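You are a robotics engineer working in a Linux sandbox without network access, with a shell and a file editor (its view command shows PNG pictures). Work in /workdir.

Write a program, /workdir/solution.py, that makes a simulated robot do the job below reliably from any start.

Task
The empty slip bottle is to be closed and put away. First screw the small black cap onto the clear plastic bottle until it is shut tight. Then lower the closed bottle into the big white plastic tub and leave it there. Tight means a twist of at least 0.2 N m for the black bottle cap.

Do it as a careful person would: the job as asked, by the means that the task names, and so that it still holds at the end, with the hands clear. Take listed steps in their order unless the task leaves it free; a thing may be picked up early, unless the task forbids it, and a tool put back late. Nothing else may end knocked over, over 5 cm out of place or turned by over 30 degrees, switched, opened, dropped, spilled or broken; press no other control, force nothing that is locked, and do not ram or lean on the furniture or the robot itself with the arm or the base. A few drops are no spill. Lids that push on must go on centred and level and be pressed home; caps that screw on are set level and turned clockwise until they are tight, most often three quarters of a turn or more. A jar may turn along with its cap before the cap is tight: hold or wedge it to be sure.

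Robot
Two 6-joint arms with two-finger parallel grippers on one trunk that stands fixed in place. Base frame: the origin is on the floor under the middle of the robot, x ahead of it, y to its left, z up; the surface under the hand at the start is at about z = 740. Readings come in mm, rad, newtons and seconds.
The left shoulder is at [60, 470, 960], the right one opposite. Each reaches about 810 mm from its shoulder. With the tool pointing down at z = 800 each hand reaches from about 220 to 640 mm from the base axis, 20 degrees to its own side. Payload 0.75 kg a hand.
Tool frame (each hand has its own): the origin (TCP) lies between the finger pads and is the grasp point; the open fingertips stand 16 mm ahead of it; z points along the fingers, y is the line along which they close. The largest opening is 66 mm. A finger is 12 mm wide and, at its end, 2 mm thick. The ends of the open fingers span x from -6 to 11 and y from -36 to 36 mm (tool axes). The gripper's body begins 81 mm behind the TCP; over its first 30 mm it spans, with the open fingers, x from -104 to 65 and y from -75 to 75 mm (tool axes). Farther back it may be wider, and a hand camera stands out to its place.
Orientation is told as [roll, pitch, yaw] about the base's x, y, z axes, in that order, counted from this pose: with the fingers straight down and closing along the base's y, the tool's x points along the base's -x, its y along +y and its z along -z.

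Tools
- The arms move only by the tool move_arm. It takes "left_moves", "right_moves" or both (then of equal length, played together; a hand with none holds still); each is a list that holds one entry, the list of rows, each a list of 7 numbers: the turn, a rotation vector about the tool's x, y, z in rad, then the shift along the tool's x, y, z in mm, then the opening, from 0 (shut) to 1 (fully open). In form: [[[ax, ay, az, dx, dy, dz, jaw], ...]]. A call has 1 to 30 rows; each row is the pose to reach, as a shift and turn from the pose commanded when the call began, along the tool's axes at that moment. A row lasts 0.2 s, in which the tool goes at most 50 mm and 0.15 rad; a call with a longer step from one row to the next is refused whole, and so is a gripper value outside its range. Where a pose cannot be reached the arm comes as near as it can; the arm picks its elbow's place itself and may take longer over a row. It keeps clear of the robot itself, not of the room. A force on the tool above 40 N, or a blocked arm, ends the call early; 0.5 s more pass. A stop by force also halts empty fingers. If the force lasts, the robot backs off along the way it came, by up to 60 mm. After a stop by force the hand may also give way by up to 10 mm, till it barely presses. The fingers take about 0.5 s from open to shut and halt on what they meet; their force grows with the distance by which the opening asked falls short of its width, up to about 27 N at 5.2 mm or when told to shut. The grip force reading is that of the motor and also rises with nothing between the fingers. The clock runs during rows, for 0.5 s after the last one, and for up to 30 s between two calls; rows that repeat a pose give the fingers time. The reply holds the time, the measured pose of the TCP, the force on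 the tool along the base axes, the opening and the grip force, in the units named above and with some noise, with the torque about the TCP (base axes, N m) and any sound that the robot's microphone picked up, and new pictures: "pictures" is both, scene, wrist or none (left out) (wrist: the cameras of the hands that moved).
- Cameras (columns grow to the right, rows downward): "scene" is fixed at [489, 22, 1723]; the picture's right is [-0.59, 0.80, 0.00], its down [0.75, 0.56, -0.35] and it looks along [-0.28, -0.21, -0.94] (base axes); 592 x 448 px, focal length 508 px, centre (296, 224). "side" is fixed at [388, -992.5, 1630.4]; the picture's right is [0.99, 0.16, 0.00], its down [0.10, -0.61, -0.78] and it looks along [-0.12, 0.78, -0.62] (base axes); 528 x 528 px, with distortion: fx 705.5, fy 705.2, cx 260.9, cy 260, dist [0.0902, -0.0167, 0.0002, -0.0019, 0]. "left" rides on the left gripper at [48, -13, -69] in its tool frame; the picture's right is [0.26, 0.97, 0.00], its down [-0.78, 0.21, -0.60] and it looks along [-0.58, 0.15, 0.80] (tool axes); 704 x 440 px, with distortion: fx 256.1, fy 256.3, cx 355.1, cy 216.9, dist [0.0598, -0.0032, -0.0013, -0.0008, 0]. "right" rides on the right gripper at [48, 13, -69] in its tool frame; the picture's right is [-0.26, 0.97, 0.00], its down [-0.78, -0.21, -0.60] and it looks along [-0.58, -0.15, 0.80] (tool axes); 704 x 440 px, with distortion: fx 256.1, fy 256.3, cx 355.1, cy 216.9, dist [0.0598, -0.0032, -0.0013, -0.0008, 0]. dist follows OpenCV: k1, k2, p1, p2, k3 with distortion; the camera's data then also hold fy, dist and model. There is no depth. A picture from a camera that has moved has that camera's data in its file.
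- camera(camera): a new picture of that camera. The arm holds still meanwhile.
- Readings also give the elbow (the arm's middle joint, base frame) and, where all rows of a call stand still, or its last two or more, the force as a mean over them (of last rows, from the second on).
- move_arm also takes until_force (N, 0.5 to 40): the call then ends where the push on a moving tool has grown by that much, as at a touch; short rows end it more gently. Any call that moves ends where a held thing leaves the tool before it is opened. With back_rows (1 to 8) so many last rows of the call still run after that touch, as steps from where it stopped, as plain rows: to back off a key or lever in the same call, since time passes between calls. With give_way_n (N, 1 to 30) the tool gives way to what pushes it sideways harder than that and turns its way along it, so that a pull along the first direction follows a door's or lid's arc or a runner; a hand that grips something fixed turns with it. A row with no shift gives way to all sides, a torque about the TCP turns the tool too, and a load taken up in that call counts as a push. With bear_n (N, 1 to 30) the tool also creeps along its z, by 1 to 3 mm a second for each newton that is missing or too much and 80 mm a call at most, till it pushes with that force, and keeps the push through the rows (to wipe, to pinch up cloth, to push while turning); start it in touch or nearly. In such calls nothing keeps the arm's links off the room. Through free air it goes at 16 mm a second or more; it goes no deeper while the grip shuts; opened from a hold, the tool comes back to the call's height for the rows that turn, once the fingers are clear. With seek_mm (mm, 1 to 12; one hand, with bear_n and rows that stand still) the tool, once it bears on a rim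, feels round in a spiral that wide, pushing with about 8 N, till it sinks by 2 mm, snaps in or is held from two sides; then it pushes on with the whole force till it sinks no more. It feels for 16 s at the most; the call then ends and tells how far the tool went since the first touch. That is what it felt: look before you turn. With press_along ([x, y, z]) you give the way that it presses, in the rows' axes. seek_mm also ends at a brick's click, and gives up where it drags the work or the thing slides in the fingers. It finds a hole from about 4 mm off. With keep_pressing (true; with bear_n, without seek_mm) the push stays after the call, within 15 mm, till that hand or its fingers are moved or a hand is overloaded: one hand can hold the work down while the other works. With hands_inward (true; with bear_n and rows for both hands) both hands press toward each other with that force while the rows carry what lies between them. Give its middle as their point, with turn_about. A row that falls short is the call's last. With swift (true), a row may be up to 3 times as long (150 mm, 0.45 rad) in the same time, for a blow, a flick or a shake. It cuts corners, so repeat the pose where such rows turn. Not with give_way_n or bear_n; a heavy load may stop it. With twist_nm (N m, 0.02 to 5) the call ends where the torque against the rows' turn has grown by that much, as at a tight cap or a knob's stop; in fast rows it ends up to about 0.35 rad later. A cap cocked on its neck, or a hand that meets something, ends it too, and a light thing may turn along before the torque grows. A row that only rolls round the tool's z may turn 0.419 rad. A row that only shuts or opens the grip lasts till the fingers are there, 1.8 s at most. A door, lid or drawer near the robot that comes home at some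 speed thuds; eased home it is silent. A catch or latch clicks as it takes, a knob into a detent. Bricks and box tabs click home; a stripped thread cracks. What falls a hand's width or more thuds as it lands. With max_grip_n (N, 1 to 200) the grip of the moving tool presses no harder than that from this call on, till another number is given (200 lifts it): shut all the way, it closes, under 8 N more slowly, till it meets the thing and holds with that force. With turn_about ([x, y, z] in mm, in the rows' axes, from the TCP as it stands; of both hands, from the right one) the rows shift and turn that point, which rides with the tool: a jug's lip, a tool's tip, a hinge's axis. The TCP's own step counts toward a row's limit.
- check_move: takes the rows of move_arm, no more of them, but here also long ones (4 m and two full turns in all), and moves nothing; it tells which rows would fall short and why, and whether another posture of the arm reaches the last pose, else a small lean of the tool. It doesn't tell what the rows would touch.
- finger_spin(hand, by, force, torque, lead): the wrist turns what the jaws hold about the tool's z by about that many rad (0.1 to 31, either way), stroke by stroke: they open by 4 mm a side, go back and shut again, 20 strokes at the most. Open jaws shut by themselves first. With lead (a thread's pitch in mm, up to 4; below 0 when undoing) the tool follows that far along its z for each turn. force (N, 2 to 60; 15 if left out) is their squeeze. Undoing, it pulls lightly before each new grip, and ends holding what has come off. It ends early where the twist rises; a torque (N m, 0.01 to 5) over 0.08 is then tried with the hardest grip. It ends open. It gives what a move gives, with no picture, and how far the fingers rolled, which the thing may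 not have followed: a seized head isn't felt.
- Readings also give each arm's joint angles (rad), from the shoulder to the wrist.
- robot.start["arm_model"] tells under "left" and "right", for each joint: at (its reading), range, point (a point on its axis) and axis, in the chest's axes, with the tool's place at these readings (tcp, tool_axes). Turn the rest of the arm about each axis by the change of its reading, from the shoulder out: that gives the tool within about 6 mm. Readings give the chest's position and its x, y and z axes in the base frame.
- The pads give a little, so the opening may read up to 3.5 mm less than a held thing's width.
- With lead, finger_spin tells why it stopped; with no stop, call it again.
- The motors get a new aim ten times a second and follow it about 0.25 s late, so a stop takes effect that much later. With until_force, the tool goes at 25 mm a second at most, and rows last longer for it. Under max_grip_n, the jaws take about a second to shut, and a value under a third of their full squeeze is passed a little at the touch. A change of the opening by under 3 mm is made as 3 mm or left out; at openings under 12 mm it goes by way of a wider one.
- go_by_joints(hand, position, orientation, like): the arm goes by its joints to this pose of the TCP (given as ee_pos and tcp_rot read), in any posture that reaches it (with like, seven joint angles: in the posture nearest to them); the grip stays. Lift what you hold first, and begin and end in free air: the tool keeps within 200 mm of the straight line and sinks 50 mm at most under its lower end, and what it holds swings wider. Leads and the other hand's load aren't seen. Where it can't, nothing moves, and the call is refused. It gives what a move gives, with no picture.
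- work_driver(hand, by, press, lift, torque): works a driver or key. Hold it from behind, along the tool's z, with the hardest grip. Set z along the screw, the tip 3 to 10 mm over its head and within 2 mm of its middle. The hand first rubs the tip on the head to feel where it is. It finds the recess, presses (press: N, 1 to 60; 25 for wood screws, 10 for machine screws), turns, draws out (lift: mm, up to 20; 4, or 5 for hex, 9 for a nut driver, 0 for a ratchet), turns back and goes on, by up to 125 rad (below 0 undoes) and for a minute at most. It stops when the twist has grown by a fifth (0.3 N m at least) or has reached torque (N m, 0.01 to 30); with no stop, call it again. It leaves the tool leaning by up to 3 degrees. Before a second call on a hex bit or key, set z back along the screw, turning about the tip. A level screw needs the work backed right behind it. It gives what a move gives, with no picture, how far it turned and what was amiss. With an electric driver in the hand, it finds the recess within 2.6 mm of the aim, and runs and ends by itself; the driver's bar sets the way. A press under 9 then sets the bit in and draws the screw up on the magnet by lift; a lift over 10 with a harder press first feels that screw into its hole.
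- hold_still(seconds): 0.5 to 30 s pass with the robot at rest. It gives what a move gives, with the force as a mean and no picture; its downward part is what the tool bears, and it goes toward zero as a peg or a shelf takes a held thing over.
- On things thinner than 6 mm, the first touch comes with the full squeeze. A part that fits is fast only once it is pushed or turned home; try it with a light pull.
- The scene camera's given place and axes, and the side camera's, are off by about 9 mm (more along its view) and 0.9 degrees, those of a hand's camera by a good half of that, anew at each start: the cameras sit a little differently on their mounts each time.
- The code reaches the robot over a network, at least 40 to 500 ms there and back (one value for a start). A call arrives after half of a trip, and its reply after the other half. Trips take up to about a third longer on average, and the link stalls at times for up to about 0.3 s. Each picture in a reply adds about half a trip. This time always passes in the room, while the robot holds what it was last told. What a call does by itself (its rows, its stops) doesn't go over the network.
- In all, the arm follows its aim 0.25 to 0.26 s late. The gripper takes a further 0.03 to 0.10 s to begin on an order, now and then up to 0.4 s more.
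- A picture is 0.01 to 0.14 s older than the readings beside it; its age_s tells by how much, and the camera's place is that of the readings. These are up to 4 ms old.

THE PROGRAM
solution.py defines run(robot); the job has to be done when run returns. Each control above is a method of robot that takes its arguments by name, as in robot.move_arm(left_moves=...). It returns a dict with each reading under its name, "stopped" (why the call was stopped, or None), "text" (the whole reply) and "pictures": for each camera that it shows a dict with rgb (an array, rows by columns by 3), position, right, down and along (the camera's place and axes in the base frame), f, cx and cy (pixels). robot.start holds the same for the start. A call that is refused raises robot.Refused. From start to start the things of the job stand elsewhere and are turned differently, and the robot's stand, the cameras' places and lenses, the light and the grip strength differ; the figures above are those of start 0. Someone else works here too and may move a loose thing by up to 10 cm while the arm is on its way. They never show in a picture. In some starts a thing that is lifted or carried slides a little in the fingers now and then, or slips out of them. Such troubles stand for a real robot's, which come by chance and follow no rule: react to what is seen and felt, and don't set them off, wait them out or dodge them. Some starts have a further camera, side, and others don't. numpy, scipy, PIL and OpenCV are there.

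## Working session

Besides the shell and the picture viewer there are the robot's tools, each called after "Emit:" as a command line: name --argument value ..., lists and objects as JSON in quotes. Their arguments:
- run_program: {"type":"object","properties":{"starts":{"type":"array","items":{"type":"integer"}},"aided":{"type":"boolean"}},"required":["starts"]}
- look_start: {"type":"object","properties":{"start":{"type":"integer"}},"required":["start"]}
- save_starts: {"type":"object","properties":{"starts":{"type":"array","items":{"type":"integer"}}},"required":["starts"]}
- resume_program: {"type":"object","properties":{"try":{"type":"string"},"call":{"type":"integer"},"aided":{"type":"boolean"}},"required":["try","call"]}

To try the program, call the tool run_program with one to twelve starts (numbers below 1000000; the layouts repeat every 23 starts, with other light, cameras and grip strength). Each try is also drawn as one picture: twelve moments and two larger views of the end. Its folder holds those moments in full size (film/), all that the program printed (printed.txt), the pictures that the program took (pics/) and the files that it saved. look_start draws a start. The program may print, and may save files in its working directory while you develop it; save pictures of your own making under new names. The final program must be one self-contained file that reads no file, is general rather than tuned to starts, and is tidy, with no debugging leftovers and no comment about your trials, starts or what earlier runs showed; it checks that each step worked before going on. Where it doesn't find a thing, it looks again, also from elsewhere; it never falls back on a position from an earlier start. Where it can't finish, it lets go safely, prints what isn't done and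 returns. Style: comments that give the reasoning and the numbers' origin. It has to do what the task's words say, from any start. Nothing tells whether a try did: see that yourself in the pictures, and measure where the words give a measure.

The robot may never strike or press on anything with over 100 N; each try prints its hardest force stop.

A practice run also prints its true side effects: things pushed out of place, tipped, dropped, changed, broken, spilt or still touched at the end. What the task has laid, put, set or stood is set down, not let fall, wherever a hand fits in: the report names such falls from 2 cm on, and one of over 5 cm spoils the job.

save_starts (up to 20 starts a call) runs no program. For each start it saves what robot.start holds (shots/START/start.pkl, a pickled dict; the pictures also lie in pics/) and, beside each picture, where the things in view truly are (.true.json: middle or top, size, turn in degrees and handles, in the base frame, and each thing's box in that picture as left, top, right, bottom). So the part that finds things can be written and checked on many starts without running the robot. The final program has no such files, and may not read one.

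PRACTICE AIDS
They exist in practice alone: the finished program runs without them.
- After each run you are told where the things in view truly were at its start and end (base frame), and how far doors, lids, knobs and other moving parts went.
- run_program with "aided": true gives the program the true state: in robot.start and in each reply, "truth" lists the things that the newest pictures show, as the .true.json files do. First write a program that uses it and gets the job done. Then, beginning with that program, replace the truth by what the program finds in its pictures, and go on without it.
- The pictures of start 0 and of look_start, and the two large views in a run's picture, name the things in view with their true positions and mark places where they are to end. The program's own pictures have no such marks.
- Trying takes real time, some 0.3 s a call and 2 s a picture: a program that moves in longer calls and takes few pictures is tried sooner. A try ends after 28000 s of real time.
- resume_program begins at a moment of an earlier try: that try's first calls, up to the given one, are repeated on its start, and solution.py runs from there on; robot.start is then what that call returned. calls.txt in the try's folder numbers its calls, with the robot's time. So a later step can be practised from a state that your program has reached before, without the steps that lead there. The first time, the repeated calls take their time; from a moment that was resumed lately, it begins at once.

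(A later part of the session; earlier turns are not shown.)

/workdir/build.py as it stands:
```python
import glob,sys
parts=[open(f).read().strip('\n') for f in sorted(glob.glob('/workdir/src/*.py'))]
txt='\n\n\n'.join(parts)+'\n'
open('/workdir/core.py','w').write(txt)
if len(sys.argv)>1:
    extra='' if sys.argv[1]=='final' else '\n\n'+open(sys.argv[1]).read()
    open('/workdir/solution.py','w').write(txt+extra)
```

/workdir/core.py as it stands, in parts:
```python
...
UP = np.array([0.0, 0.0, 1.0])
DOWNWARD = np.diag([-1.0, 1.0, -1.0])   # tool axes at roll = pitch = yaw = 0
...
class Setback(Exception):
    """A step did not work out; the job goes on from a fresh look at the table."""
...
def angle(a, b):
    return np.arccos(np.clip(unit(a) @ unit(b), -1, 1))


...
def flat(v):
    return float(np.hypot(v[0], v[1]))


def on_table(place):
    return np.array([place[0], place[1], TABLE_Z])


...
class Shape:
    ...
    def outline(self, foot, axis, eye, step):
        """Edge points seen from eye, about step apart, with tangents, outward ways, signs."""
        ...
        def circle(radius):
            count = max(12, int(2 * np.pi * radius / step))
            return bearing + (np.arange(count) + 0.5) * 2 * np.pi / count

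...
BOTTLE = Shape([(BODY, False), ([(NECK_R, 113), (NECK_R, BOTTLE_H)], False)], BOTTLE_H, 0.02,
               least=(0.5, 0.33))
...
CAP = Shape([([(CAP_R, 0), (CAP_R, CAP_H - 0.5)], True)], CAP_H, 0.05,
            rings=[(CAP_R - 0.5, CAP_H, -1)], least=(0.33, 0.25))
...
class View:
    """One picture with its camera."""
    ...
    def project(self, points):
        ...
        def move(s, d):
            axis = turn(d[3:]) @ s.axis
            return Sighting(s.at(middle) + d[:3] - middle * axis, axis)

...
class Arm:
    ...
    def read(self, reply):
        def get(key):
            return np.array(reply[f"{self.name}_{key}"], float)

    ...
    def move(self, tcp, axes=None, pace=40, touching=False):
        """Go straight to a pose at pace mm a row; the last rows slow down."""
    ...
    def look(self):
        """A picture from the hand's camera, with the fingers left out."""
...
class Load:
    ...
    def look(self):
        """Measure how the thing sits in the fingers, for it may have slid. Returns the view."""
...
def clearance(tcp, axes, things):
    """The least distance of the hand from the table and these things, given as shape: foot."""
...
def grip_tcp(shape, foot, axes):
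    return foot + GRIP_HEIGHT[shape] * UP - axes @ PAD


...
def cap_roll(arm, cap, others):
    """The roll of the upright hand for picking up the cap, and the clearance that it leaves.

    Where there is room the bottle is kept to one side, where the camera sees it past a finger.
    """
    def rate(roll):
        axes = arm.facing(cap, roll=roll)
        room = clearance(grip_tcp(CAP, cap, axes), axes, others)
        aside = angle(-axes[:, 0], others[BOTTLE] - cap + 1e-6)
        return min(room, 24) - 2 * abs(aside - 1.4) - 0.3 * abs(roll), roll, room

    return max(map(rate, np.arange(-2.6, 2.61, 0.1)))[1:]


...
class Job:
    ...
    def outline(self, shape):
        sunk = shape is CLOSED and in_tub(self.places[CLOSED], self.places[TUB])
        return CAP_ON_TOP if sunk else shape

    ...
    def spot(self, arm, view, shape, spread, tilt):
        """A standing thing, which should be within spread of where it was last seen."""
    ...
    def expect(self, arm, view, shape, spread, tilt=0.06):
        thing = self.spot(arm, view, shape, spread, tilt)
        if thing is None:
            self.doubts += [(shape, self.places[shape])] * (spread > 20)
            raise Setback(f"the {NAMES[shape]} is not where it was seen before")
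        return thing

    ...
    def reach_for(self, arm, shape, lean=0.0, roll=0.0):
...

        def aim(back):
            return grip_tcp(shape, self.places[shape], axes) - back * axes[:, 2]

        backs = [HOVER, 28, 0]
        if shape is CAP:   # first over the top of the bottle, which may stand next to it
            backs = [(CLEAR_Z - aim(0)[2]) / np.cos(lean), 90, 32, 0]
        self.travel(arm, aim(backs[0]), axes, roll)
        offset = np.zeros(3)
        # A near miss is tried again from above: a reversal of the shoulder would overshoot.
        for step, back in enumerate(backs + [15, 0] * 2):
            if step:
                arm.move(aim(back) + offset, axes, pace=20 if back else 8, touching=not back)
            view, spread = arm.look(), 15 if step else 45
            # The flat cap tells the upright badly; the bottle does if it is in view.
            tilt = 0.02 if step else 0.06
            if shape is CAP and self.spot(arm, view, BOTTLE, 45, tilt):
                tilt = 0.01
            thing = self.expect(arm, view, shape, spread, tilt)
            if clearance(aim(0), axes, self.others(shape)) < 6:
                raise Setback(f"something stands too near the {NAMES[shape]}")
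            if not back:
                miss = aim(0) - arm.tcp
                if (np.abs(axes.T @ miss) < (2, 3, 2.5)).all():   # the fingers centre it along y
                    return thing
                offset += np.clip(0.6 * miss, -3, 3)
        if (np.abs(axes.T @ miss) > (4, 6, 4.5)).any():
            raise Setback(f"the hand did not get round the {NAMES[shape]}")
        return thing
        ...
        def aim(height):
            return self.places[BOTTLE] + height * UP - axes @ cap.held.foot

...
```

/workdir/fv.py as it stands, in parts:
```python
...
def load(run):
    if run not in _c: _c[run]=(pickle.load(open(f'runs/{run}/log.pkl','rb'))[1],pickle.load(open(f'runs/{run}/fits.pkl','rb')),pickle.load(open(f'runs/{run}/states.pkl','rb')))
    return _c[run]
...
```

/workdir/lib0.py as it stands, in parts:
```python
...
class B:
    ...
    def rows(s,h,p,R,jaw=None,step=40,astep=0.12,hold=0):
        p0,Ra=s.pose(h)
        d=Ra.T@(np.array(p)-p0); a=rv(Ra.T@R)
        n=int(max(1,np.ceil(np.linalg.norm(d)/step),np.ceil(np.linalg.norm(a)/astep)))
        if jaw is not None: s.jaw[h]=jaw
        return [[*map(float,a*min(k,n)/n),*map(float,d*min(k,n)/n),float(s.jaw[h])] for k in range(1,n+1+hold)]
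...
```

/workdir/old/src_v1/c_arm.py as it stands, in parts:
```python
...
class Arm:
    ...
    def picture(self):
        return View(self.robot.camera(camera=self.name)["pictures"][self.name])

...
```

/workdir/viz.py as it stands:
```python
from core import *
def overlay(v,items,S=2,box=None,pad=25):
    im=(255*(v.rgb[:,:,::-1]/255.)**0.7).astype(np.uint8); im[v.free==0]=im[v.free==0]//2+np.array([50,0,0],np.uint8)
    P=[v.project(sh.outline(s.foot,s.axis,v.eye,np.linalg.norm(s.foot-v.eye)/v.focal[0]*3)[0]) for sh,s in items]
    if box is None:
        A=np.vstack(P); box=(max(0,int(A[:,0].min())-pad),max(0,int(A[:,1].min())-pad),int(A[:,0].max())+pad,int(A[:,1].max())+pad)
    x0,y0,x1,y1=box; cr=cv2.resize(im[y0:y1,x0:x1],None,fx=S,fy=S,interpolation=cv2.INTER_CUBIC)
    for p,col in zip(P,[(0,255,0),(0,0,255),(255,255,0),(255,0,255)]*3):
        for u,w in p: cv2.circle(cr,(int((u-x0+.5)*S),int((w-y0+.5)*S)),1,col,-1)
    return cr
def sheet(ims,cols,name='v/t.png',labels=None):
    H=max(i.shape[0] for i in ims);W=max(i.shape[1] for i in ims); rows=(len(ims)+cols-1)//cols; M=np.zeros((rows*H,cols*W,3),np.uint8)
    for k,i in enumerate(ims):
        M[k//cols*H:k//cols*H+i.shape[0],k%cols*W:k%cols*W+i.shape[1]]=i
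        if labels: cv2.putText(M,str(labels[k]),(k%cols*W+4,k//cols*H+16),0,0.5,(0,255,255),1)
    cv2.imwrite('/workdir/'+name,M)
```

```bash
cd /workdir; sed -n '1,/\[126\]/p' runs/045_start224/printed.txt | grep -v 'cal \|roll [0-9-]' | cut -c1-175 | head -60
```

```text
  [6] glance [] {'BOT': [427.0, -40.0], 'TUB': [486.0, -278.0], 'CAP': [316.0, 105.0]}
[6] survey {'BOT': [427.0, -40.0], 'TUB': [486.0, -278.0], 'CAP': [316.0, 105.0]} [('bottle', [425.0, -44.0]), ('tub', [486.0, -288.0]), ('cap', [310.0, 90.0])]
[6] t=8.9 put_aside ['BOT'] {}
[6] t=8.9 take ['right', 'BOT', 0.09, 0] {}
[6] t=8.9 reach_for ['right', 'BOT', 0.09, 0] {}
  [10] r spot BOT [427.8 -50.6 734.3] tool [ 21.   -6.5 202.9] tilt [-0.6  5.8] s0.68/1.00 skew [ 0.1 -1.1] tcp [421.5 -44.6 938.2] rel -105 bot [425.0, -44.0, 804.0] y15 t0 c
  [12] r spot BOT [427.4 -48.9 738.7] tool [ 12.2  -0.8 156.3] tilt [0.6 6.2] s0.79/1.00 skew [ 1.5 -1.2] tcp [425.1 -53.1 895.4] rel -105 bot [425.0, -44.0, 804.0] y15 t0 cap
  [14] r spot BOT [427.3 -48.9 738.2] tool [ 11.7  -0.6 133.7] tilt [0.3 5.2] s0.79/1.00 skew [ 1.4 -1.1] tcp [427.2 -49.3 872.4] rel -105 bot [425.0, -44.0, 804.0] y15 t0 cap
  [15] grip r 0 -> 33.3 32.4N
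  [17] load BOT tool [ 12.1   0.2 136. ] tilt [0.2 5.8] s0.80/0.80 w33.3
  [19] load BOT tool [ 12.2  -0.1 134.7] tilt [-0.   5.3] s0.88/0.79 w33.0
[19] t=57.0 set_down [] {}
  [20] sink True miss [-0.4  3.5 -0.7] F [ 3.7  8.  16.6]
  [21] bear 0 F [-4.6 -8.4 -2.8] tcp [266.4 -21.3 873. ]
  [22] grip r 66.0 -> 66.0 0.1N
  [24] r spot BOT [265.  -22.9 736.9] tool [ 17.4  -0.7 149.4] tilt [0.5 6.3] s0.86/1.00 skew [ 1.7 -0.9] tcp [265.9 -22.3 887.3] rel -128 bot [261.0, -17.0, 804.0] y38 t0 cap
  [26] r spot BOT [265.5 -21.  736.4] tool [ 18.1   0.  181.5] tilt [0.8 6.8] s0.78/1.00 skew [ 2.3 -0.8] tcp [266.5 -25.3 918.8] rel -128 bot [261.0, -17.0, 804.0] y38 t0 cap
[26] t=70.3 set_cap [] {}
[26] t=70.3 take ['left', 'CAP'] {'roll': np.float64(-0.09999999999999787)}
[26] t=70.3 reach_for ['left', 'CAP', 0.0, -0.1] {}
  [29] l spot BOT [262.8  -8.3 731.4] tool [-78.3 -94.8 194.8] tilt [-2.  -1.8] s0.84/0.41 skew [0.5 2.4] tcp [316.2 104.3 925.1] rel -128 bot [261.0, -17.0, 804.0] y38 t0 cap
  [29] l spot CAP [314.1  96.6 736.7] tool [-12.1   0.9 188.2] tilt [-1.9 -1.9] s0.60/1.00 skew [0.6 2.4] tcp [316.2 104.3 925.1] rel -128 bot [261.0, -17.0, 804.0] y38 t0 cap
  [31] l spot BOT None tcp [313.4  96.5 843.3] rel -128 bot [261.0, -17.0, 804.0] y38 t0 cap [310.0, 90.0, 747.0] t0
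  [31] l spot CAP [310.1  90.9 736.7] tool [ -4.7  -4.6 106.6] tilt [-0.6 -0.8] s0.67/1.00 skew [0.8 3. ] tcp [313.4  96.5 843.3] rel -128 bot [261.0, -17.0, 804.0] y38 t0 cap
Setback: something stands too near the cap
  [38] glance [] {'BOT': [265.0, -1.0], 'TUB': [487.0, -274.0], 'CAP': [311.0, 107.0]}
[38] survey {'BOT': [265.0, -1.0], 'TUB': [487.0, -274.0], 'CAP': [311.0, 107.0]} [('bottle', [261.0, -17.0]), ('tub', [486.0, -288.0]), ('cap', [310.0, 90.0])]
[38] t=96.5 set_cap [] {}
[38] t=96.5 take ['left', 'CAP'] {'roll': np.float64(1.4000000000000035)}
[38] t=96.5 reach_for ['left', 'CAP', 0.0, 1.4] {}
  [41] l spot BOT None tcp [310.8 107.2 927.6] rel -128 bot [261.0, -17.0, 804.0] y38 t0 cap [310.0, 90.0, 747.0] t0
  [41] l spot CAP [319.9 114.2 737. ] tool [  5.9 -14.7 190.3] tilt [5.1 5.1] s0.76/1.00 skew [7.5 0.5] tcp [310.8 107.2 927.6] rel -128 bot [261.0, -17.0, 804.0] y38 t0 cap [
  [43] l spot BOT None tcp [317.9 114.4 844.8] rel -128 bot [261.0, -17.0, 804.0] y38 t0 cap [310.0, 90.0, 747.0] t0
  [43] l spot CAP [312.3 105.  732.5] tool [ 10.8  -8.9 111.9] tilt [1.4 0.9] s0.76/1.00 skew [8.7 0. ] tcp [317.9 114.4 844.8] rel -128 bot [261.0, -17.0, 804.0] y38 t0 cap [
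  [45] l spot BOT None tcp [310.1 104.8 782.6] rel -128 bot [261.0, -17.0, 804.0] y38 t0 cap [310.0, 90.0, 747.0] t0
  [45] l spot CAP [306.7  91.7 733.8] tool [  7.2 -10.   49.1] tilt [-0.5 -1.6] s0.75/1.00 skew [7.4 1.1] tcp [310.1 104.8 782.6] rel -128 bot [261.0, -17.0, 804.0] y38 t0 cap
  [47] l spot BOT None tcp [306.8  95.1 756.5] rel -128 bot [261.0, -17.0, 804.0] y38 t0 cap [310.0, 90.0, 747.0] t0
  [47] l spot CAP [306.5  86.2 735.1] tool [ 2.7 -6.9 21.9] tilt [-2.6 -3.6] s0.78/1.00 skew [3.2 2.8] tcp [306.8  95.1 756.5] rel -128 bot [261.0, -17.0, 804.0] y38 t0 cap [3
Setback: something stands too near the cap
  [54] glance [] {'BOT': [269.0, -1.0], 'TUB': [486.0, -277.0], 'CAP': [315.0, 113.0]}
[54] survey {'BOT': [269.0, -1.0], 'TUB': [486.0, -277.0], 'CAP': [315.0, 113.0]} [('bottle', [261.0, -17.0]), ('tub', [486.0, -288.0]), ('cap', [310.0, 90.0])]
[54] t=141.8 set_cap [] {}
[54] t=141.8 take ['left', 'CAP'] {'roll': np.float64(-0.19999999999999796)}
[54] t=141.8 reach_for ['left', 'CAP', 0.0, -0.2] {}
  [58] l spot BOT [262.9  -2.8 728.8] tool [-81.1 -96.6 200.9] tilt [0.3 1.2] s0.83/0.39 skew [2.1 2.1] tcp [315.5 113.9 928.5] rel -128 bot [261.0, -17.0, 804.0] y38 t0 cap [
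  [58] l spot CAP [314.2 101.1 736.4] tool [ -7.4  -7.2 192.3] tilt [0.3 1.1] s0.66/1.00 skew [2.2 2.2] tcp [315.5 113.9 928.5] rel -128 bot [261.0, -17.0, 804.0] y38 t0 cap [
  [60] l spot BOT None tcp [312.8 102.5 846. ] rel -128 bot [261.0, -17.0, 804.0] y38 t0 cap [310.0, 90.0, 747.0] t0
  [60] l spot CAP [310.7  92.7 735.7] tool [ -8.   -4.8 110.4] tilt [-0.5  0.1] s0.68/1.00 skew [1.6 2.4] tcp [312.8 102.5 846. ] rel -128 bot [261.0, -17.0, 804.0] y38 t0 cap
  [62] l spot BOT None tcp [308.8  93.2 786.3] rel -128 bot [261.0, -17.0, 804.0] y38 t0 cap [310.0, 90.0, 747.0] t0
  [62] l spot CAP [308.5  87.5 735.6] tool [-5.  -1.7 50.8] tilt [-0.9  0. ] s0.72/1.00 skew [1.1 3. ] tcp [308.8  93.2 786.3] rel -128 bot [261.0, -17.0, 804.0] y38 t0 cap [3
Setback: something stands too near the cap
  [69] glance [] {'BOT': [267.0, -4.0], 'TUB': [487.0, -278.0], 'CAP': [314.0, 106.0]}
[69] survey {'BOT': [267.0, -4.0], 'TUB': [487.0, -278.0], 'CAP': [314.0, 106.0]} [('bottle', [261.0, -17.0]), ('tub', [486.0, -288.0]), ('cap', [310.0, 90.0])]
[69] t=189.4 set_cap [] {}
[69] t=189.4 take ['left', 'CAP'] {'roll': np.float64(-1.7999999999999994)}
[69] t=189.4 reach_for ['left', 'CAP', 0.0, -1.8] {}
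  [74] l spot BOT [261.1 -13.7 736.3] tool [-89.4  84.9 198. ] tilt [1.8 1.2] s0.64/0.72 skew [-1.1  3.3] tcp [314.2 105.6 929.6] rel -128 bot [261.0, -17.0, 804.0] y38 t0 cap
  [74] l spot CAP [314.3  91.4 740.5] tool [ -2.5   7.6 189.4] tilt [1.7 0.8] s0.64/1.00 skew [-0.9  3. ] tcp [314.2 105.6 929.6] rel -128 bot [261.0, -17.0, 804.0] y38 t0 cap
  [76] l spot BOT None tcp [315.5  91.7 850.7] rel -128 bot [261.0, -17.0, 804.0] y38 t0 cap [310.0, 90.0, 747.0] t0
  [76] l spot CAP [314.2  89.9 738.6] tool [ -4.4   1.7 112. ] tilt [-0.3 -1.3] s0.67/1.00 skew [0.1 1.8] tcp [315.5  91.7 850.7] rel -128 bot [261.0, -17.0, 804.0] y38 t0 cap
```

```bash
cd /workdir; python3 - <<'E'
p='src/e_job.py'; s=open(p).read()
old=s[s.index("        offset = np.zeros(3)\n        # A near miss"):s.index("                raise Setback(f\"something stands too near")]
new='''        offset, others = np.zeros(3), self.others(shape)
        # A near miss is tried again from above: a reversal of the shoulder would overshoot.
        for step, back in enumerate(backs + [15, 0] * 2):
            if step:
                arm.move(aim(back) + offset, axes, pace=20 if back else 8, touching=not back)
            view, before = arm.look(), self.places[shape]
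            spread, tilt = (15, 0.02) if step else (45, 0.06)
            # The flat cap tells the upright badly; the bottle does if it is in view.
            bottle = shape is CAP and self.spot(arm, view, BOTTLE, 45, tilt)
            thing = self.expect(arm, view, shape, spread, 0.01 if bottle else tilt)
            # A small change of place is the readings' error, and holds for unseen things too.
            drift = np.clip(self.places[shape] - before, -15, 15)
            others = {other: foot + drift for other, foot in others.items()}
            if bottle:
                others[BOTTLE] = self.places[BOTTLE]
            if clearance(aim(0), axes, others) < 6:
'''
open(p,'w').write(s.replace(old,new))
p='src/d_plan.py'; s=open(p).read()
old='''    Where there is room the bottle is kept to one side, where the camera sees it past a finger.
'''
new='''    Given 30 mm of room, the bottle is kept to one side, where the camera sees it past a
    finger; more than 2 rad round it would be out of the picture.
'''
assert old in s; s=s.replace(old,new)
old="min(room, 24) - 2 * abs(aside - 1.4) - 0.3 * abs(roll), roll, room"
new="min(room, 30) - 2 * abs(aside - 1.4) - 5 * (aside > 2) - 0.3 * abs(roll), roll, room"
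assert old in s; open(p,'w').write(s.replace(old,new))
E
python3 build.py wrap.py; python3 -c "import ast;ast.parse(open('solution.py').read())"; awk 'length>100{print FILENAME": "FNR": "length}' core.py; sed -n '/def reach_for/,/def close_on/p' core.py
```

```text
    def reach_for(self, arm, shape, lean=0.0, roll=0.0):
        """Bring the open fingers round a thing, looking again after each step toward it."""
        self.step_aside(self.right if arm is self.left else self.left)
        axes = arm.facing(self.places[shape], lean, roll)

        def aim(back):
            return grip_tcp(shape, self.places[shape], axes) - back * axes[:, 2]

        backs = [HOVER, 28, 0]
        if shape is CAP:   # first over the top of the bottle, which may stand next to it
            backs = [(CLEAR_Z - aim(0)[2]) / np.cos(lean), 90, 32, 0]
        self.travel(arm, aim(backs[0]), axes, roll)
        offset, others = np.zeros(3), self.others(shape)
        # A near miss is tried again from above: a reversal of the shoulder would overshoot.
        for step, back in enumerate(backs + [15, 0] * 2):
            if step:
                arm.move(aim(back) + offset, axes, pace=20 if back else 8, touching=not back)
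            view, before = arm.look(), self.places[shape]
            spread, tilt = (15, 0.02) if step else (45, 0.06)
            # The flat cap tells the upright badly; the bottle does if it is in view.
            bottle = shape is CAP and self.spot(arm, view, BOTTLE, 45, tilt)
            thing = self.expect(arm, view, shape, spread, 0.01 if bottle else tilt)
            # A small change of place is the readings' error, and holds for unseen things too.
            drift = np.clip(self.places[shape] - before, -15, 15)
            others = {other: foot + drift for other, foot in others.items()}
            if bottle:
                others[BOTTLE] = self.places[BOTTLE]
            if clearance(aim(0), axes, others) < 6:
                raise Setback(f"something stands too near the {NAMES[shape]}")
            if not back:
                miss = aim(0) - arm.tcp
                if (np.abs(axes.T @ miss) < (2, 3, 2.5)).all():   # the fingers centre it along y
                    return thing
                offset += np.clip(0.6 * miss, -3, 3)
        if (np.abs(axes.T @ miss) > (4, 6, 4.5)).any():
            raise Setback(f"the hand did not get round the {NAMES[shape]}")
        return thing

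    def close_on(self, arm, shape, thing):
```

Emit:
run_program --starts '[224]' --aided true

```text
start 224: the program ran to its end; ended at 259 s after 123 calls; force stops 0; side effects: none; picture: runs/046_start224/film.png
truly, at the start (base frame, mm): slip bottle middle [425.0, -44.0, 804.0], turned 15.0 degrees; reclaim tub middle [486.0, -288.0, 805.0], turned 98.0 degrees; black bottle cap middle [310.0, 90.0, 747.0], turned -90.0 degrees; wire scoring tool middle [423.0, 209.0, 746.0], turned -86.0 degrees
truly, at the end (base frame, mm): slip bottle middle [487.0, -290.0, 809.0], turned -65.0 degrees; reclaim tub middle [486.0, -288.0, 805.0], turned 98.0 degrees; black bottle cap middle [486.0, -290.0, 869.0], turned -28.0 degrees; slip brush middle [418.0, 420.0, 746.0], turned -93.0 degrees; wooden spoon middle [462.0, 350.0, 747.0], turned -89.0 degrees; wire scoring tool middle [423.0, 209.0, 746.0], turned -86.0 degrees; black engobe brush middle [418.0, 650.0, 746.0], turned -88.0 degrees
```

Emit:
run_program --starts '[299,303,319,301,304,306,316,321]' --aided true

```text
start 299: the program ran to its end; ended at 249 s after 133 calls; force stops 0; side effects: none; picture: runs/047_start299/film.png
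truly, at the start (base frame, mm): slip bottle middle [438.0, 55.0, 804.0], turned 14.0 degrees; reclaim tub middle [302.0, -250.0, 805.0], turned -82.0 degrees; black bottle cap middle [360.0, 140.0, 747.0], turned -90.0 degrees; wire scoring tool middle [473.0, 259.0, 746.0], turned -86.0 degrees
truly, at the end (base frame, mm): slip bottle middle [304.0, -247.0, 808.0], turned -158.0 degrees; reclaim tub middle [302.0, -250.0, 805.0], turned -82.0 degrees; black bottle cap middle [304.0, -247.0, 869.0], turned -121.0 degrees; slip brush middle [468.0, 470.0, 746.0], turned -93.0 degrees; wooden spoon middle [512.0, 400.0, 747.0], turned -89.0 degrees; wire scoring tool middle [473.0, 259.0, 746.0], turned -86.0 degrees

start 303: the program ran to its end; ended at 250 s after 145 calls; force stops 2, the hardest at 40 N; side effects: none; picture: runs/047_start303/film.png
truly, at the start (base frame, mm): slip bottle middle [384.0, 29.0, 804.0], turned -80.0 degrees; reclaim tub middle [405.0, -182.0, 805.0], turned 145.0 degrees; black bottle cap middle [360.0, 140.0, 747.0], turned -90.0 degrees; wire scoring tool middle [473.0, 259.0, 746.0], turned -86.0 degrees
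truly, at the end (base frame, mm): slip bottle middle [409.0, -180.0, 808.0], turned -179.0 degrees; reclaim tub middle [405.0, -182.0, 805.0], turned 145.0 degrees; black bottle cap middle [409.0, -180.0, 869.0], turned -40.0 degrees; slip brush middle [468.0, 470.0, 746.0], turned -93.0 degrees; wire scoring tool middle [473.0, 259.0, 746.0], turned -86.0 degrees; wooden spoon middle [512.0, 400.0, 747.0], turned -89.0 degrees

start 319: the program ran to its end; ended at 267 s after 118 calls; force stops 0; side effects: none; picture: runs/047_start319/film.png
truly, at the start (base frame, mm): slip bottle middle [321.0, 29.0, 804.0], turned -65.0 degrees; reclaim tub middle [370.0, -149.0, 805.0], turned -22.0 degrees; black bottle cap middle [360.0, 140.0, 747.0], turned -90.0 degrees; wire scoring tool middle [473.0, 259.0, 746.0], turned -86.0 degrees; wooden spoon middle [512.0, 400.0, 747.0], turned -89.0 degrees
truly, at the end (base frame, mm): slip bottle middle [373.0, -147.0, 808.0], turned -130.0 degrees; reclaim tub middle [370.0, -149.0, 805.0], turned -22.0 degrees; black bottle cap middle [373.0, -147.0, 869.0], turned 97.0 degrees; slip brush middle [468.0, 470.0, 746.0], turned -93.0 degrees; wooden spoon middle [512.0, 400.0, 747.0], turned -89.0 degrees; wire scoring tool middle [473.0, 259.0, 746.0], turned -86.0 degrees

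start 301: the program ran to its end; ended at 255 s after 131 calls; force stops 0; side effects: none; picture: runs/047_start301/film.png
truly, at the start (base frame, mm): slip bottle middle [494.0, 180.0, 804.0], turned -21.0 degrees; reclaim tub middle [394.0, -125.0, 805.0], turned 177.0 degrees; black bottle cap middle [360.0, 190.0, 747.0], turned -90.0 degrees
truly, at the end (base frame, mm): slip bottle middle [394.0, -126.0, 808.0], turned -178.0 degrees; reclaim tub middle [394.0, -125.0, 805.0], turned 177.0 degrees; black bottle cap middle [394.0, -126.0, 869.0], turned -67.0 degrees; slip brush middle [468.0, 520.0, 746.0], turned -93.0 degrees; wire scoring tool middle [473.0, 309.0, 746.0], turned -86.0 degrees; wooden spoon middle [512.0, 450.0, 747.0], turned -89.0 degrees

start 304: the program ran to its end; ended at 243 s after 127 calls; force stops 1, the hardest at 40 N; side effects: none; picture: runs/047_start304/film.png
truly, at the start (base frame, mm): slip bottle middle [258.0, -48.0, 804.0], turned 23.0 degrees; reclaim tub middle [291.0, -311.0, 805.0], turned 14.0 degrees; slip brush middle [418.0, 420.0, 746.0], turned -93.0 degrees; wooden spoon middle [462.0, 350.0, 747.0], turned -89.0 degrees; black engobe brush middle [418.0, 650.0, 746.0], turned -88.0 degrees; clay lid middle [582.0, 405.0, 756.0], turned -90.0 degrees; wire scoring tool middle [423.0, 209.0, 746.0], turned -86.0 degrees; plywood work board middle [612.0, 335.0, 744.0], turned -88.0 degrees; plaster dish middle [662.0, 565.0, 765.0], turned -90.0 degrees; large clay slab middle [578.0, 255.0, 756.0], turned -85.0 degrees; clay knob middle [658.0, 350.0, 762.0], turned -90.0 degrees; clay beaker middle [595.0, 775.0, 842.0], turned -90.0 degrees
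truly, at the end (base frame, mm): slip bottle middle [291.0, -313.0, 808.0], turned -75.0 degrees; reclaim tub middle [291.0, -311.0, 805.0], turned 14.0 degrees; black bottle cap middle [291.0, -313.0, 869.0], turned -21.0 degrees; slip brush middle [418.0, 420.0, 746.0], turned -93.0 degrees; wooden spoon middle [462.0, 350.0, 747.0], turned -89.0 degrees; wire scoring tool middle [423.0, 209.0, 746.0], turned -86.0 degrees; black engobe brush middle [418.0, 650.0, 746.0], turned -88.0 degrees

start 306: the program ran to its end; ended at 277 s after 137 calls; force stops 0; side effects: none; picture: runs/047_start306/film.png
truly, at the start (base frame, mm): slip bottle middle [350.0, -14.0, 804.0], turned 127.0 degrees; reclaim tub middle [523.0, -326.0, 805.0], turned -73.0 degrees; black bottle cap middle [360.0, 90.0, 747.0], turned -90.0 degrees; wire scoring tool middle [473.0, 209.0, 746.0], turned -86.0 degrees
truly, at the end (base frame, mm): slip bottle middle [523.0, -326.0, 809.0], turned 18.0 degrees; reclaim tub middle [523.0, -326.0, 805.0], turned -73.0 degrees; black bottle cap middle [522.0, -326.0, 869.0], turned -20.0 degrees; slip brush middle [468.0, 420.0, 746.0], turned -93.0 degrees; wooden spoon middle [512.0, 350.0, 747.0], turned -89.0 degrees; wire scoring tool middle [473.0, 209.0, 746.0], turned -86.0 degrees

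start 316: the program ran to its end; ended at 284 s after 130 calls; force stops 0; side effects: none; picture: runs/047_start316/film.png
truly, at the start (base frame, mm): slip bottle middle [425.0, -44.0, 804.0], turned 15.0 degrees; reclaim tub middle [486.0, -288.0, 805.0], turned 98.0 degrees; black bottle cap middle [310.0, 90.0, 747.0], turned -90.0 degrees; wire scoring tool middle [423.0, 209.0, 746.0], turned -86.0 degrees; slip jar middle [679.0, -167.0, 806.0], turned -92.0 degrees
truly, at the end (base frame, mm): slip bottle middle [485.0, -289.0, 809.0], turned -90.0 degrees; reclaim tub middle [486.0, -288.0, 805.0], turned 98.0 degrees; black bottle cap middle [485.0, -289.0, 869.0], turned -44.0 degrees; slip brush middle [418.0, 420.0, 746.0], turned -93.0 degrees; wooden spoon middle [462.0, 350.0, 747.0], turned -89.0 degrees; wire scoring tool middle [423.0, 209.0, 746.0], turned -86.0 degrees; black engobe brush middle [418.0, 650.0, 746.0], turned -88.0 degrees

start 321: the program ran to its end; ended at 193 s after 104 calls; force stops 0; side effects: none; picture: runs/047_start321/film.png
truly, at the start (base frame, mm): slip bottle middle [265.0, 40.0, 804.0], turned 145.0 degrees; reclaim tub middle [444.0, -191.0, 805.0], turned -166.0 degrees; black bottle cap middle [360.0, 140.0, 747.0], turned -90.0 degrees; wire scoring tool middle [473.0, 259.0, 746.0], turned -86.0 degrees
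truly, at the end (base frame, mm): slip bottle middle [443.0, -190.0, 808.0], turned 60.0 degrees; reclaim tub middle [444.0, -191.0, 805.0], turned -166.0 degrees; black bottle cap middle [443.0, -190.0, 869.0], turned 22.0 degrees; slip brush middle [468.0, 470.0, 746.0], turned -93.0 degrees; wire scoring tool middle [473.0, 259.0, 746.0], turned -86.0 degrees; wooden spoon middle [512.0, 400.0, 747.0], turned -89.0 degrees
```

```bash
cd /workdir; python3 pool.py 046 047; cat > t230.py <<'E'
import pickle,glob,sys
from core import *
for d in sorted(sum((glob.glob(f'runs/{a}_start*') for a in sys.argv[1:]),[])):
    start,log=pickle.load(open(f'{d}/log.pkl','rb')); tr={}; out=[]
    for i,(n,kw,rep) in enumerate(log):
        for t in rep.get('truth',[]): tr[t['name']]=t
        if n=='move_arm' and 'left_moves' in kw and kw.get('max_grip_n') and kw['left_moves'][0][-1][6]==0 and rep['left_ee_pos'][2]<790:
            cap=on_table(tr['black bottle cap']['centre']); bot=on_table(tr['slip bottle']['centre'])
            axes=Rotation.from_euler('z',rep['left_tcp_rot'][2]).as_matrix()@DOWNWARD
            out.append('gap %.0f aside %.1f room %.0f'%(flat(cap-bot),angle(-axes[:,0],bot-cap),clearance(grip_tcp(CAP,cap,axes),axes,{BOTTLE:bot})))
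    txt=open(f'{d}/printed.txt').read().split('\n')
    print(d[5:],out,[l for l in txt if l.startswith('Setback')],sum('put_aside' in l and '!!' not in l for l in txt),[(i+1,r['stopped'][:60]) for i,(n,k,r) in enumerate(log) if n!='camera' and r.get('stopped')])
E
python3 t230.py 046 047
```

```text
046_start224 total 361.0 idle 0.080 grip 32 plateau n 5 T 0.328 Fz 23.8 ratio 0.0156 first stroke 316.0 Fmax 34
047_start299 total 354.0 idle 0.044 grip 33 plateau n 11 T 0.268 Fz 26.5 ratio 0.0118 first stroke 313.0 Fmax 37
047_start301 total 354.0 idle 0.017 grip 29 plateau n 10 T 0.253 Fz 24.7 ratio 0.0121 first stroke 310.0 Fmax 33
047_start303 total 355.0 idle 0.047 grip 33 plateau n 5 T 0.303 Fz 28.1 ratio 0.0124 first stroke 313.0 Fmax 35
047_start304 total 350.0 idle 0.039 grip 33 plateau n 5 T 0.256 Fz 23.7 ratio 0.0127 first stroke 315.0 Fmax 29
047_start306 total 352.0 idle 0.059 grip 33 plateau n 7 T 0.271 Fz 28.4 ratio 0.0111 first stroke 316.0 Fmax 34
047_start316 total 350.0 idle 0.068 grip 34 plateau n 5 T 0.309 Fz 24.4 ratio 0.0145 first stroke 292.0 Fmax 28
047_start319 total 352.0 idle 0.020 grip 33 plateau n 4 T 0.302 Fz 26.7 ratio 0.0130 first stroke 312.0 Fmax 30
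047_start321 total 352.0 idle 0.086 grip 30 plateau n 3 T 0.372 Fz 25.9 ratio 0.0161 first stroke 303.0 Fmax 32
046_start224 ['gap 116 aside 0.8 room 20'] [] 1 []
047_start299 ['gap 144 aside 1.6 room 36'] [] 1 []
047_start301 ['gap 134 aside 0.7 room 30'] [] 1 []
047_start303 ['gap 110 aside 0.8 room 17'] [] 0 [(55, 'stopped in row 5 (left hand): the force on the tool passed i'), (70, 'stopped in row 5 (left hand): the force on the tool passed i')]
047_start304 ['gap 137 aside 0.9 room 31'] [] 1 [(86, 'stopped in row 5 (left hand): the force on the tool passed i')]
047_start306 ['gap 132 aside 0.8 room 35'] ['Setback: the bottle is not where it was seen before'] 2 []
047_start316 ['gap 127 aside 0.8 room 26'] [] 1 []
047_start319 ['gap 118 aside 0.6 room 15'] ['Setback: the cap is not where it was seen before'] 0 []
047_start321 ['gap 136 aside 0.9 room 32'] [] 0 []
```

```bash
cd /workdir; for s in 306 319; do echo == $s; grep -B7 -A4 '^Setback' runs/047_start$s/printed.txt | grep -v 'cal ' | cut -c1-235; done; echo; sed -n '/ tighten/,/The cap is tight/p' runs/047_start303/printed.txt | grep -v spot | cut -c1-170
```

```text
== 306
  [6] glance [] {'BOT': [352.0, -18.0], 'TUB': [532.0, -323.0], 'CAP': [360.0, 90.0]}
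[6] survey {'BOT': [352.0, -18.0], 'TUB': [532.0, -323.0], 'CAP': [360.0, 90.0]} [('bottle', [350.0, -14.0]), ('tub', [523.0, -326.0]), ('cap', [360.0, 90.0])]
[6] t=6.8 put_aside ['BOT'] {}
[6] t=6.8 take ['right', 'BOT', 0.0, 0] {}
[6] t=6.8 reach_for ['right', 'BOT', 0.0, 0] {}
  [10] r spot BOT [349.5  -8.  737.1] tool [-14.   -0.1 197.7] tilt [ 1.9 -1.3] s0.79/1.00 skew [0.5 2. ] tcp [349.8 -19.6 935. ] rel 143 bot [350.0, -14.0, 804.0] y127 t0 cap [360.0, 90.0, 747.0] t0
  [12] r spot BOT None tcp [348.2  -8.7 896.4] rel 145 bot [423.0, -52.0, 804.0] y125 t0 cap [360.0, 90.0, 747.0] t0
Setback: the bottle is not where it was seen before
  [19] glance [] {'BOT': [423.0, -56.0], 'TUB': [524.0, -326.0], 'CAP': [362.0, 87.0]}
[19] survey {'BOT': [423.0, -56.0], 'TUB': [524.0, -326.0], 'CAP': [362.0, 87.0]} [('bottle', [423.0, -52.0]), ('tub', [523.0, -326.0]), ('cap', [360.0, 90.0])]
[19] t=54.9 put_aside ['BOT'] {}
[19] t=54.9 take ['right', 'BOT', 0.0, 0] {}
== 319
[6] t=7.7 set_cap [] {}
[6] t=7.7 take ['left', 'CAP'] {'roll': np.float64(-1.7999999999999994)}
[6] t=7.7 reach_for ['left', 'CAP', 0.0, -1.8] {}
  [11] l spot BOT [303.    7.9 764.3] tool [-90.4  81.6 180.6] tilt [3.7 6.9] s0.83/0.73 skew [-6.6  4.1] tcp [355.9 142.6 927.1] rel -25 bot [321.0, 29.0, 804.0] y-65 t0 cap [360.0, 140.0, 747.0] t0
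  [11] l spot CAP [338.6 109.9 738.9] tool [ -8.1   8.1 191.4] tilt [3.7 6.8] s0.48/1.00 skew [-6.6  4.1] tcp [355.9 142.6 927.1] rel -25 bot [321.0, 29.0, 804.0] y-65 t0 cap [360.0, 140.0, 747.0] t0
  [13] l spot BOT [314.1  24.3 761.9] tool [-62.7  62.7  83.7] tilt [-0.4 -0.3] s0.69/0.54 skew [-6.3  3.9] tcp [338.7 108.8 846.3] rel -25 bot [321.0, 29.0, 804.0] y-65 t0 cap [360.0, 140.0, 747.0] t0
  [13] l spot CAP None tcp [338.7 108.8 846.3] rel -25 bot [321.0, 29.0, 804.0] y-65 t0 cap [360.0, 140.0, 747.0] t0
Setback: the cap is not where it was seen before
  [21] glance [] {'BOT': [332.0, 24.0], 'TUB': [377.0, -150.0], 'CAP': [357.0, 144.0]}
[21] survey {'BOT': [332.0, 24.0], 'TUB': [377.0, -150.0], 'CAP': [357.0, 144.0]} [('bottle', [321.0, 29.0]), ('tub', [370.0, -149.0]), ('cap', [360.0, 140.0])]
[21] t=62.7 set_cap [] {}
[21] t=62.7 take ['left', 'CAP'] {'roll': np.float64(-1.6999999999999993)}

[46] t=89.6 tighten [] {}
[46] t=89.6 reach_for ['left', 'CLO'] {'roll': 2.8}
  [54] grip l 0 -> 38.8 33.3N
  [56] bear 0 F [ 0.4 -0.6  0.1] tcp [382.6  25.2 874.1]
  [57] bear 0 F [-0.2  0.   0.3] tcp [382.6  25.3 874.2]
  [58] grip l 66.0 -> 65.7 0.1N
[62] t=115.6 reach_for ['left', 'CLO'] {'roll': 2.8}
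  [69] grip l 0 -> 38.8 33.0N
  [71] bear 0 F [ 0.7 -0.9 -0.2] tcp [383.4  25.7 873.4]
  [72] bear 0 F [ 0.1  0.2 -0.2] tcp [383.4  25.7 873.4]
  [73] grip l 66.0 -> 65.7 0.0N
[77] t=138.4 reach_for ['left', 'CLO'] {'roll': 2.8}
  [92] grip l 0 -> 38.8 33.3N
  [93] bear 27.0 F [-4.6  8.1 24.1] tcp [382.6  27.3 870.7]
  [94] roll 2.61 T 0.06 F [-4.8  7.9 24.3] tcp [382.4  28.  870.8] w38.8 rel 169 bot [383.0, 27.0, 804.0] y-88 t0 cap [383.0, 27.0, 865.0] t0
  [95] roll 2.41 T 0.13 F [ 10.8 -14.3  30.1] tcp [382.9  28.1 870.5] w38.8 rel 159 bot [383.0, 27.0, 804.0] y-89 t0 cap [383.0, 27.0, 865.0] t0
  [96] roll 2.22 T 0.25 F [ 2.7 -3.8 28. ] tcp [382.9  28.3 870.5] w38.8 rel 149 bot [383.0, 27.0, 804.0] y-90 t0 cap [383.0, 27.0, 864.0] t0
  [97] roll 2.03 T 0.32 F [ 0.5 -0.7 27.3] tcp [382.8  28.3 870.3] w38.8 rel 143 bot [382.0, 27.0, 804.0] y-95 t0 cap [382.0, 27.0, 864.0] t0
  [98] roll 1.83 T 0.35 F [ 2.5 -2.4 28.3] tcp [382.8  28.3 870.3] w38.8 rel 141 bot [382.0, 28.0, 804.0] y-104 t0 cap [382.0, 28.0, 864.0] t0
  [99] roll 1.62 T 0.35 F [-0.1 -0.6 26.3] tcp [383.   28.4 870.1] w38.8 rel 140 bot [381.0, 28.0, 804.0] y-115 t0 cap [381.0, 28.0, 864.0] t0
  [100] roll 1.43 T 0.35 F [ 0.4 -0.8 26.1] tcp [383.   28.5 870.1] w38.8 rel 140 bot [381.0, 29.0, 804.0] y-126 t0 cap [381.0, 29.0, 864.0] t0
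  [101] bear 29.0 F [ 4.  -7.1 31.3] tcp [382.9  28.5 870. ]
  [102] roll 1.23 T 0.38 F [ 6.1 -8.4 32.3] tcp [382.6  29.  870. ] w38.8 rel 138 bot [380.0, 30.0, 804.0] y-135 t0 cap [381.0, 30.0, 864.0] t0
  [103] bear 0 F [-5.7  9.3 -2.7] tcp [382.4  29.2 870.7]
  [104] bear 0 F [-7.9 10.6 -4.5] tcp [382.1  29.6 871. ]
  [105] grip l 66.0 -> 65.7 0.2N
The cap is tight: it has had a twist of 0.30 N m.
```

```bash
cd /workdir; sed -n '/\[21\] t=62.7 set_cap/,/run_down/p' runs/047_start319/printed.txt | cut -c1-150 | head -24; python3 - <<'E'
import pickle,numpy as np,cv2
from core import *
from viz import sheet
np.set_printoptions(precision=1,suppress=True,linewidth=200)
start,log=pickle.load(open('runs/047_start319/log.pkl','rb')); F=pickle.load(open('runs/047_start319/fits.pkl','rb'))
ims=[];L=[]
ns=sorted({f[0] for f in F if f[1]=='BOT' and f[0]>6})
for n in [11,13]+[n for n in ns if n>21][:2]:
    v=View(log[n-1][2]['pictures']['left']); im=(255*(v.rgb[...,::-1]/255.)**.7).astype(np.uint8).copy(); im=cv2.resize(im,None,fx=2,fy=2,interpolation=cv2.INTER_CUBIC)
    fs=sorted([f for f in F if f[0]==n and f[1]=='BOT'],key=lambda f:-f[6]*min(1,f[7]/.6))
    for k,f in enumerate(fs):
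        v.eye,v.axes=f[2],f[3]; print(n,f[4],np.degrees(angle(f[5],UP)).round(1),round(f[6],2),round(f[7],2))
        if k<1:
            for q in v.project(BOTTLE.outline(f[4],f[5],v.eye,5)[0]): cv2.circle(im,tuple(np.rint(2*q+.5).astype(int)),1,[(0,0,255),(255,0,0)][k],-1)
    ims.append(im[120:660,560:1260]); L.append(str(n))
sheet(ims,2,labels=L)
start,log=pickle.load(open('runs/047_start303/log.pkl','rb'))
for i in list(range(50,58))+list(range(66,72))+list(range(89,95)):
    n,kw,r=log[i-1]; rows=np.array(kw['left_moves'][0]); print(i,rows[-1,3:6],len(rows),np.array(r['left_ee_pos']),np.array(r['left_ft_force']),(r['stopped'] or '')[:20])
E
```

```text
[21] t=62.7 set_cap [] {}
[21] t=62.7 take ['left', 'CAP'] {'roll': np.float64(-1.6999999999999993)}
[21] t=62.7 reach_for ['left', 'CAP', 0.0, -1.7] {}
  [25] l spot BOT [314.4  29.2 735.2] tool [-128.4   81.2  171.2] tilt [-3.5 -8.4] s0.75/1.00 skew [ 1.6 -1. ] tcp [357.4 144.6 928.2] rel -25 bot [32
  [25] l spot CAP [354.8 138.8 738.2] tool [-33.8  15.1 186.5] tilt [-3.6 -8.6] s0.53/1.00 skew [ 1.7 -1.1] tcp [357.4 144.6 928.2] rel -25 bot [321.0
  [27] l spot BOT [318.9  29.7 738. ] tool [-93.6  70.5 106.8] tilt [-0.6 -0.4] s0.67/0.66 skew [ 2.1 -1.1] tcp [355.2 139.8 846.2] rel -25 bot [321.0
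  [27] l spot CAP [360.1 142.4 741.2] tool [  3.3   2.2 105. ] tilt [-0.8 -1.2] s0.60/1.00 skew [ 2.8 -1.6] tcp [355.2 139.8 846.2] rel -25 bot [321.0
  [29] l spot BOT [321.5  32.4 738.2] tool [-95.1  70.1  52.3] tilt [-1.1  0.2] s0.67/0.34 skew [ 3.2 -1.2] tcp [360.2 143.4 791.6] rel -25 bot [321.0
  [29] l spot CAP [360.3 142.4 740.4] tool [-1.   2.  51.1] tilt [-1.3 -0.5] s0.69/1.00 skew [ 3.7 -1.6] tcp [360.2 143.4 791.6] rel -25 bot [321.0, 2
  [31] l spot BOT None tcp [360.1 143.  759.2] rel -25 bot [321.0, 29.0, 804.0] y-65 t0 cap [360.0, 140.0, 747.0] t0
  [31] l spot CAP [360.2 141.4 740.2] tool [-0.9  1.3 19. ] tilt [ 0.  -0.3] s0.66/1.00 skew [ 3.6 -1.7] tcp [360.1 143.  759.2] rel -25 bot [321.0, 2
  [32] grip l 0 -> 38.2 33.0N
  [34] load CAP tool [-1.1  0.1 19.2] tilt [-0.  -0.3] s0.78/0.71 w38.2
  [38] load CAP tool [-0.9  0.3 20.2] tilt [-0.   2.3] s0.88/0.71 w38.0
  [38] l spot BOT [319.3  29.6 738. ] tool [ -4.8   0.1 193.5] tilt [ 0.7 -1.9] s0.94/0.76 skew [ 1.6 -1.3] tcp [321.3  31.6 931.6] rel -141 bot [321.
  [40] load CAP tool [-0.9  0.3 20.2] tilt [-0.   2.4] s0.88/0.71 w38.0
  [40] l spot BOT [319.6  30.7 737.6] tool [ -2.2   1.6 173.6] tilt [-0.4  0.2] s0.90/0.70 skew [ 1.9 -1.6] tcp [320.5  27.9 911.2] rel -141 bot [321.
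  [42] load CAP tool [-0.9  0.3 20.2] tilt [-0.   2.3] s0.89/0.71 w38.0
  [42] l spot BOT [319.8  30.7 737.8] tool [  0.2   0.4 164.6] tilt [-0.   0.4] s0.89/0.68 skew [ 2.1 -1.7] tcp [320.3  29.9 902.4] rel -141 bot [321.
  [44] load CAP tool [-0.9  0.2 20.2] tilt [-0.   2.3] s0.87/0.71 w38.0
  [44] l spot BOT [319.5  30.  738.2] tool [  0.2   0.4 152.7] tilt [ 0.2 -0. ] s0.92/0.64 skew [ 1.7 -1.5] tcp [320.3  30.4 890.9] rel -141 bot [321.
  [45] sink True miss [-0.2 -2.8  0. ] F [  7.2 -10.2  13. ]
  [46] bear 12.0 F [-2.1  2.9 14.4] tcp [319.7  26.2 880.1]
[46] t=133.8 run_down [] {}
11 [315.2  27.9 746.4] 7.8 0.83 0.73
11 [312.8  23.4 742.2] 1.8 0.73 0.74
11 [311.8  72.1 746.4] 2.0 0.19 1.0
11 [279.5 -20.  741.6] 1.4 0.19 0.93
13 [313.9  23.8 762.5] 0.4 0.69 0.54
13 [333.   44.5 765.6] 1.3 0.32 0.63
13 [311.1  20.3 769. ] 0.6 0.39 0.42
13 [293.4   0.1 763.9] 0.3 0.35 0.43
25 [298.7   4.  757.3] 9.3 0.75 1.0
25 [303.9  14.4 772.1] 3.7 0.65 1.0
25 [342.2  -5.4 747.7] 4.7 0.28 0.57
25 [311.4  66.1 736.8] 4.6 0.26 1.0
27 [318.9  29.  738.7] 0.4 0.67 0.66
27 [326.   38.1 736.1] 0.8 0.29 0.64
27 [308.1  14.5 739.1] 0.3 0.28 0.77
27 [294.8  -3.6 738.3] 0.5 0.23 0.87
50 [-2.1  1.7 41.8] 6 [383.9  24.8 902.8] [ 3.4 -3.1  6.4] 
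51 [0. 0. 0.] 1 [383.8  24.8 902.5] [ 3.  -2.7  6.4] 
52 [-0.3  0.3 27.6] 7 [382.8  25.  874.7] [ 3.4 -4.2  6.8] 
53 [0. 0. 0.] 1 [382.7  25.  874.3] [ 1.9 -1.   5.7] 
54 [0. 0. 0.] 2 [382.4  25.1 874.1] [-1.   2.9  5.3] 
55 [-11.8   3.8  33.6] 5 [382.7  25.3 873.9] [ 0.  -0.2  1.7] stopped in row 5 (le
56 [0. 0. 0.] 5 [382.6  25.2 874.1] [ 0.4 -0.6  0.1] 
57 [ 0.1  0.1 -0.2] 5 [382.6  25.3 874.2] [-0.2  0.   0.3] 
66 [0. 0. 0.] 1 [382.4  25.9 900.4] [-1.1  0.4  4.6] 
67 [-0.7 -0.8 27.4] 7 [382.8  25.6 874.6] [ 0.6 -2.9  6.2] 
68 [0. 0. 0.] 1 [382.8  25.8 874.3] [ 0.6 -2.7  6.1] 
69 [0. 0. 0.] 2 [383.3  25.7 873.2] [-0.4 -0.5  7.4] 
70 [-10.9   4.3  34.2] 5 [383.4  25.7 873.3] [-0.1 -0.6  1.6] stopped in row 5 (le
71 [0. 0. 0.] 5 [383.4  25.7 873.4] [ 0.7 -0.9 -0.2] 
89 [0. 0. 0.] 1 [383.4  25.8 888.4] [ 0.6 -1.1 -8.7] 
90 [-6.7  2.6 43.7] 6 [382.4  26.8 871.8] [-6.8  9.8  2.1] 
91 [0. 0. 0.] 1 [382.4  26.9 871.6] [-4.   4.4  3.2] 
92 [0. 0. 0.] 2 [382.5  27.  871.3] [-3.6  5.4  4.4] 
93 [-12.6   5.6  36.4] 5 [382.6  27.3 870.7] [-4.6  8.1 24.1] 
94 [0. 0. 0.] 2 [382.4  28.  870.8] [-4.8  7.9 24.3] 
```

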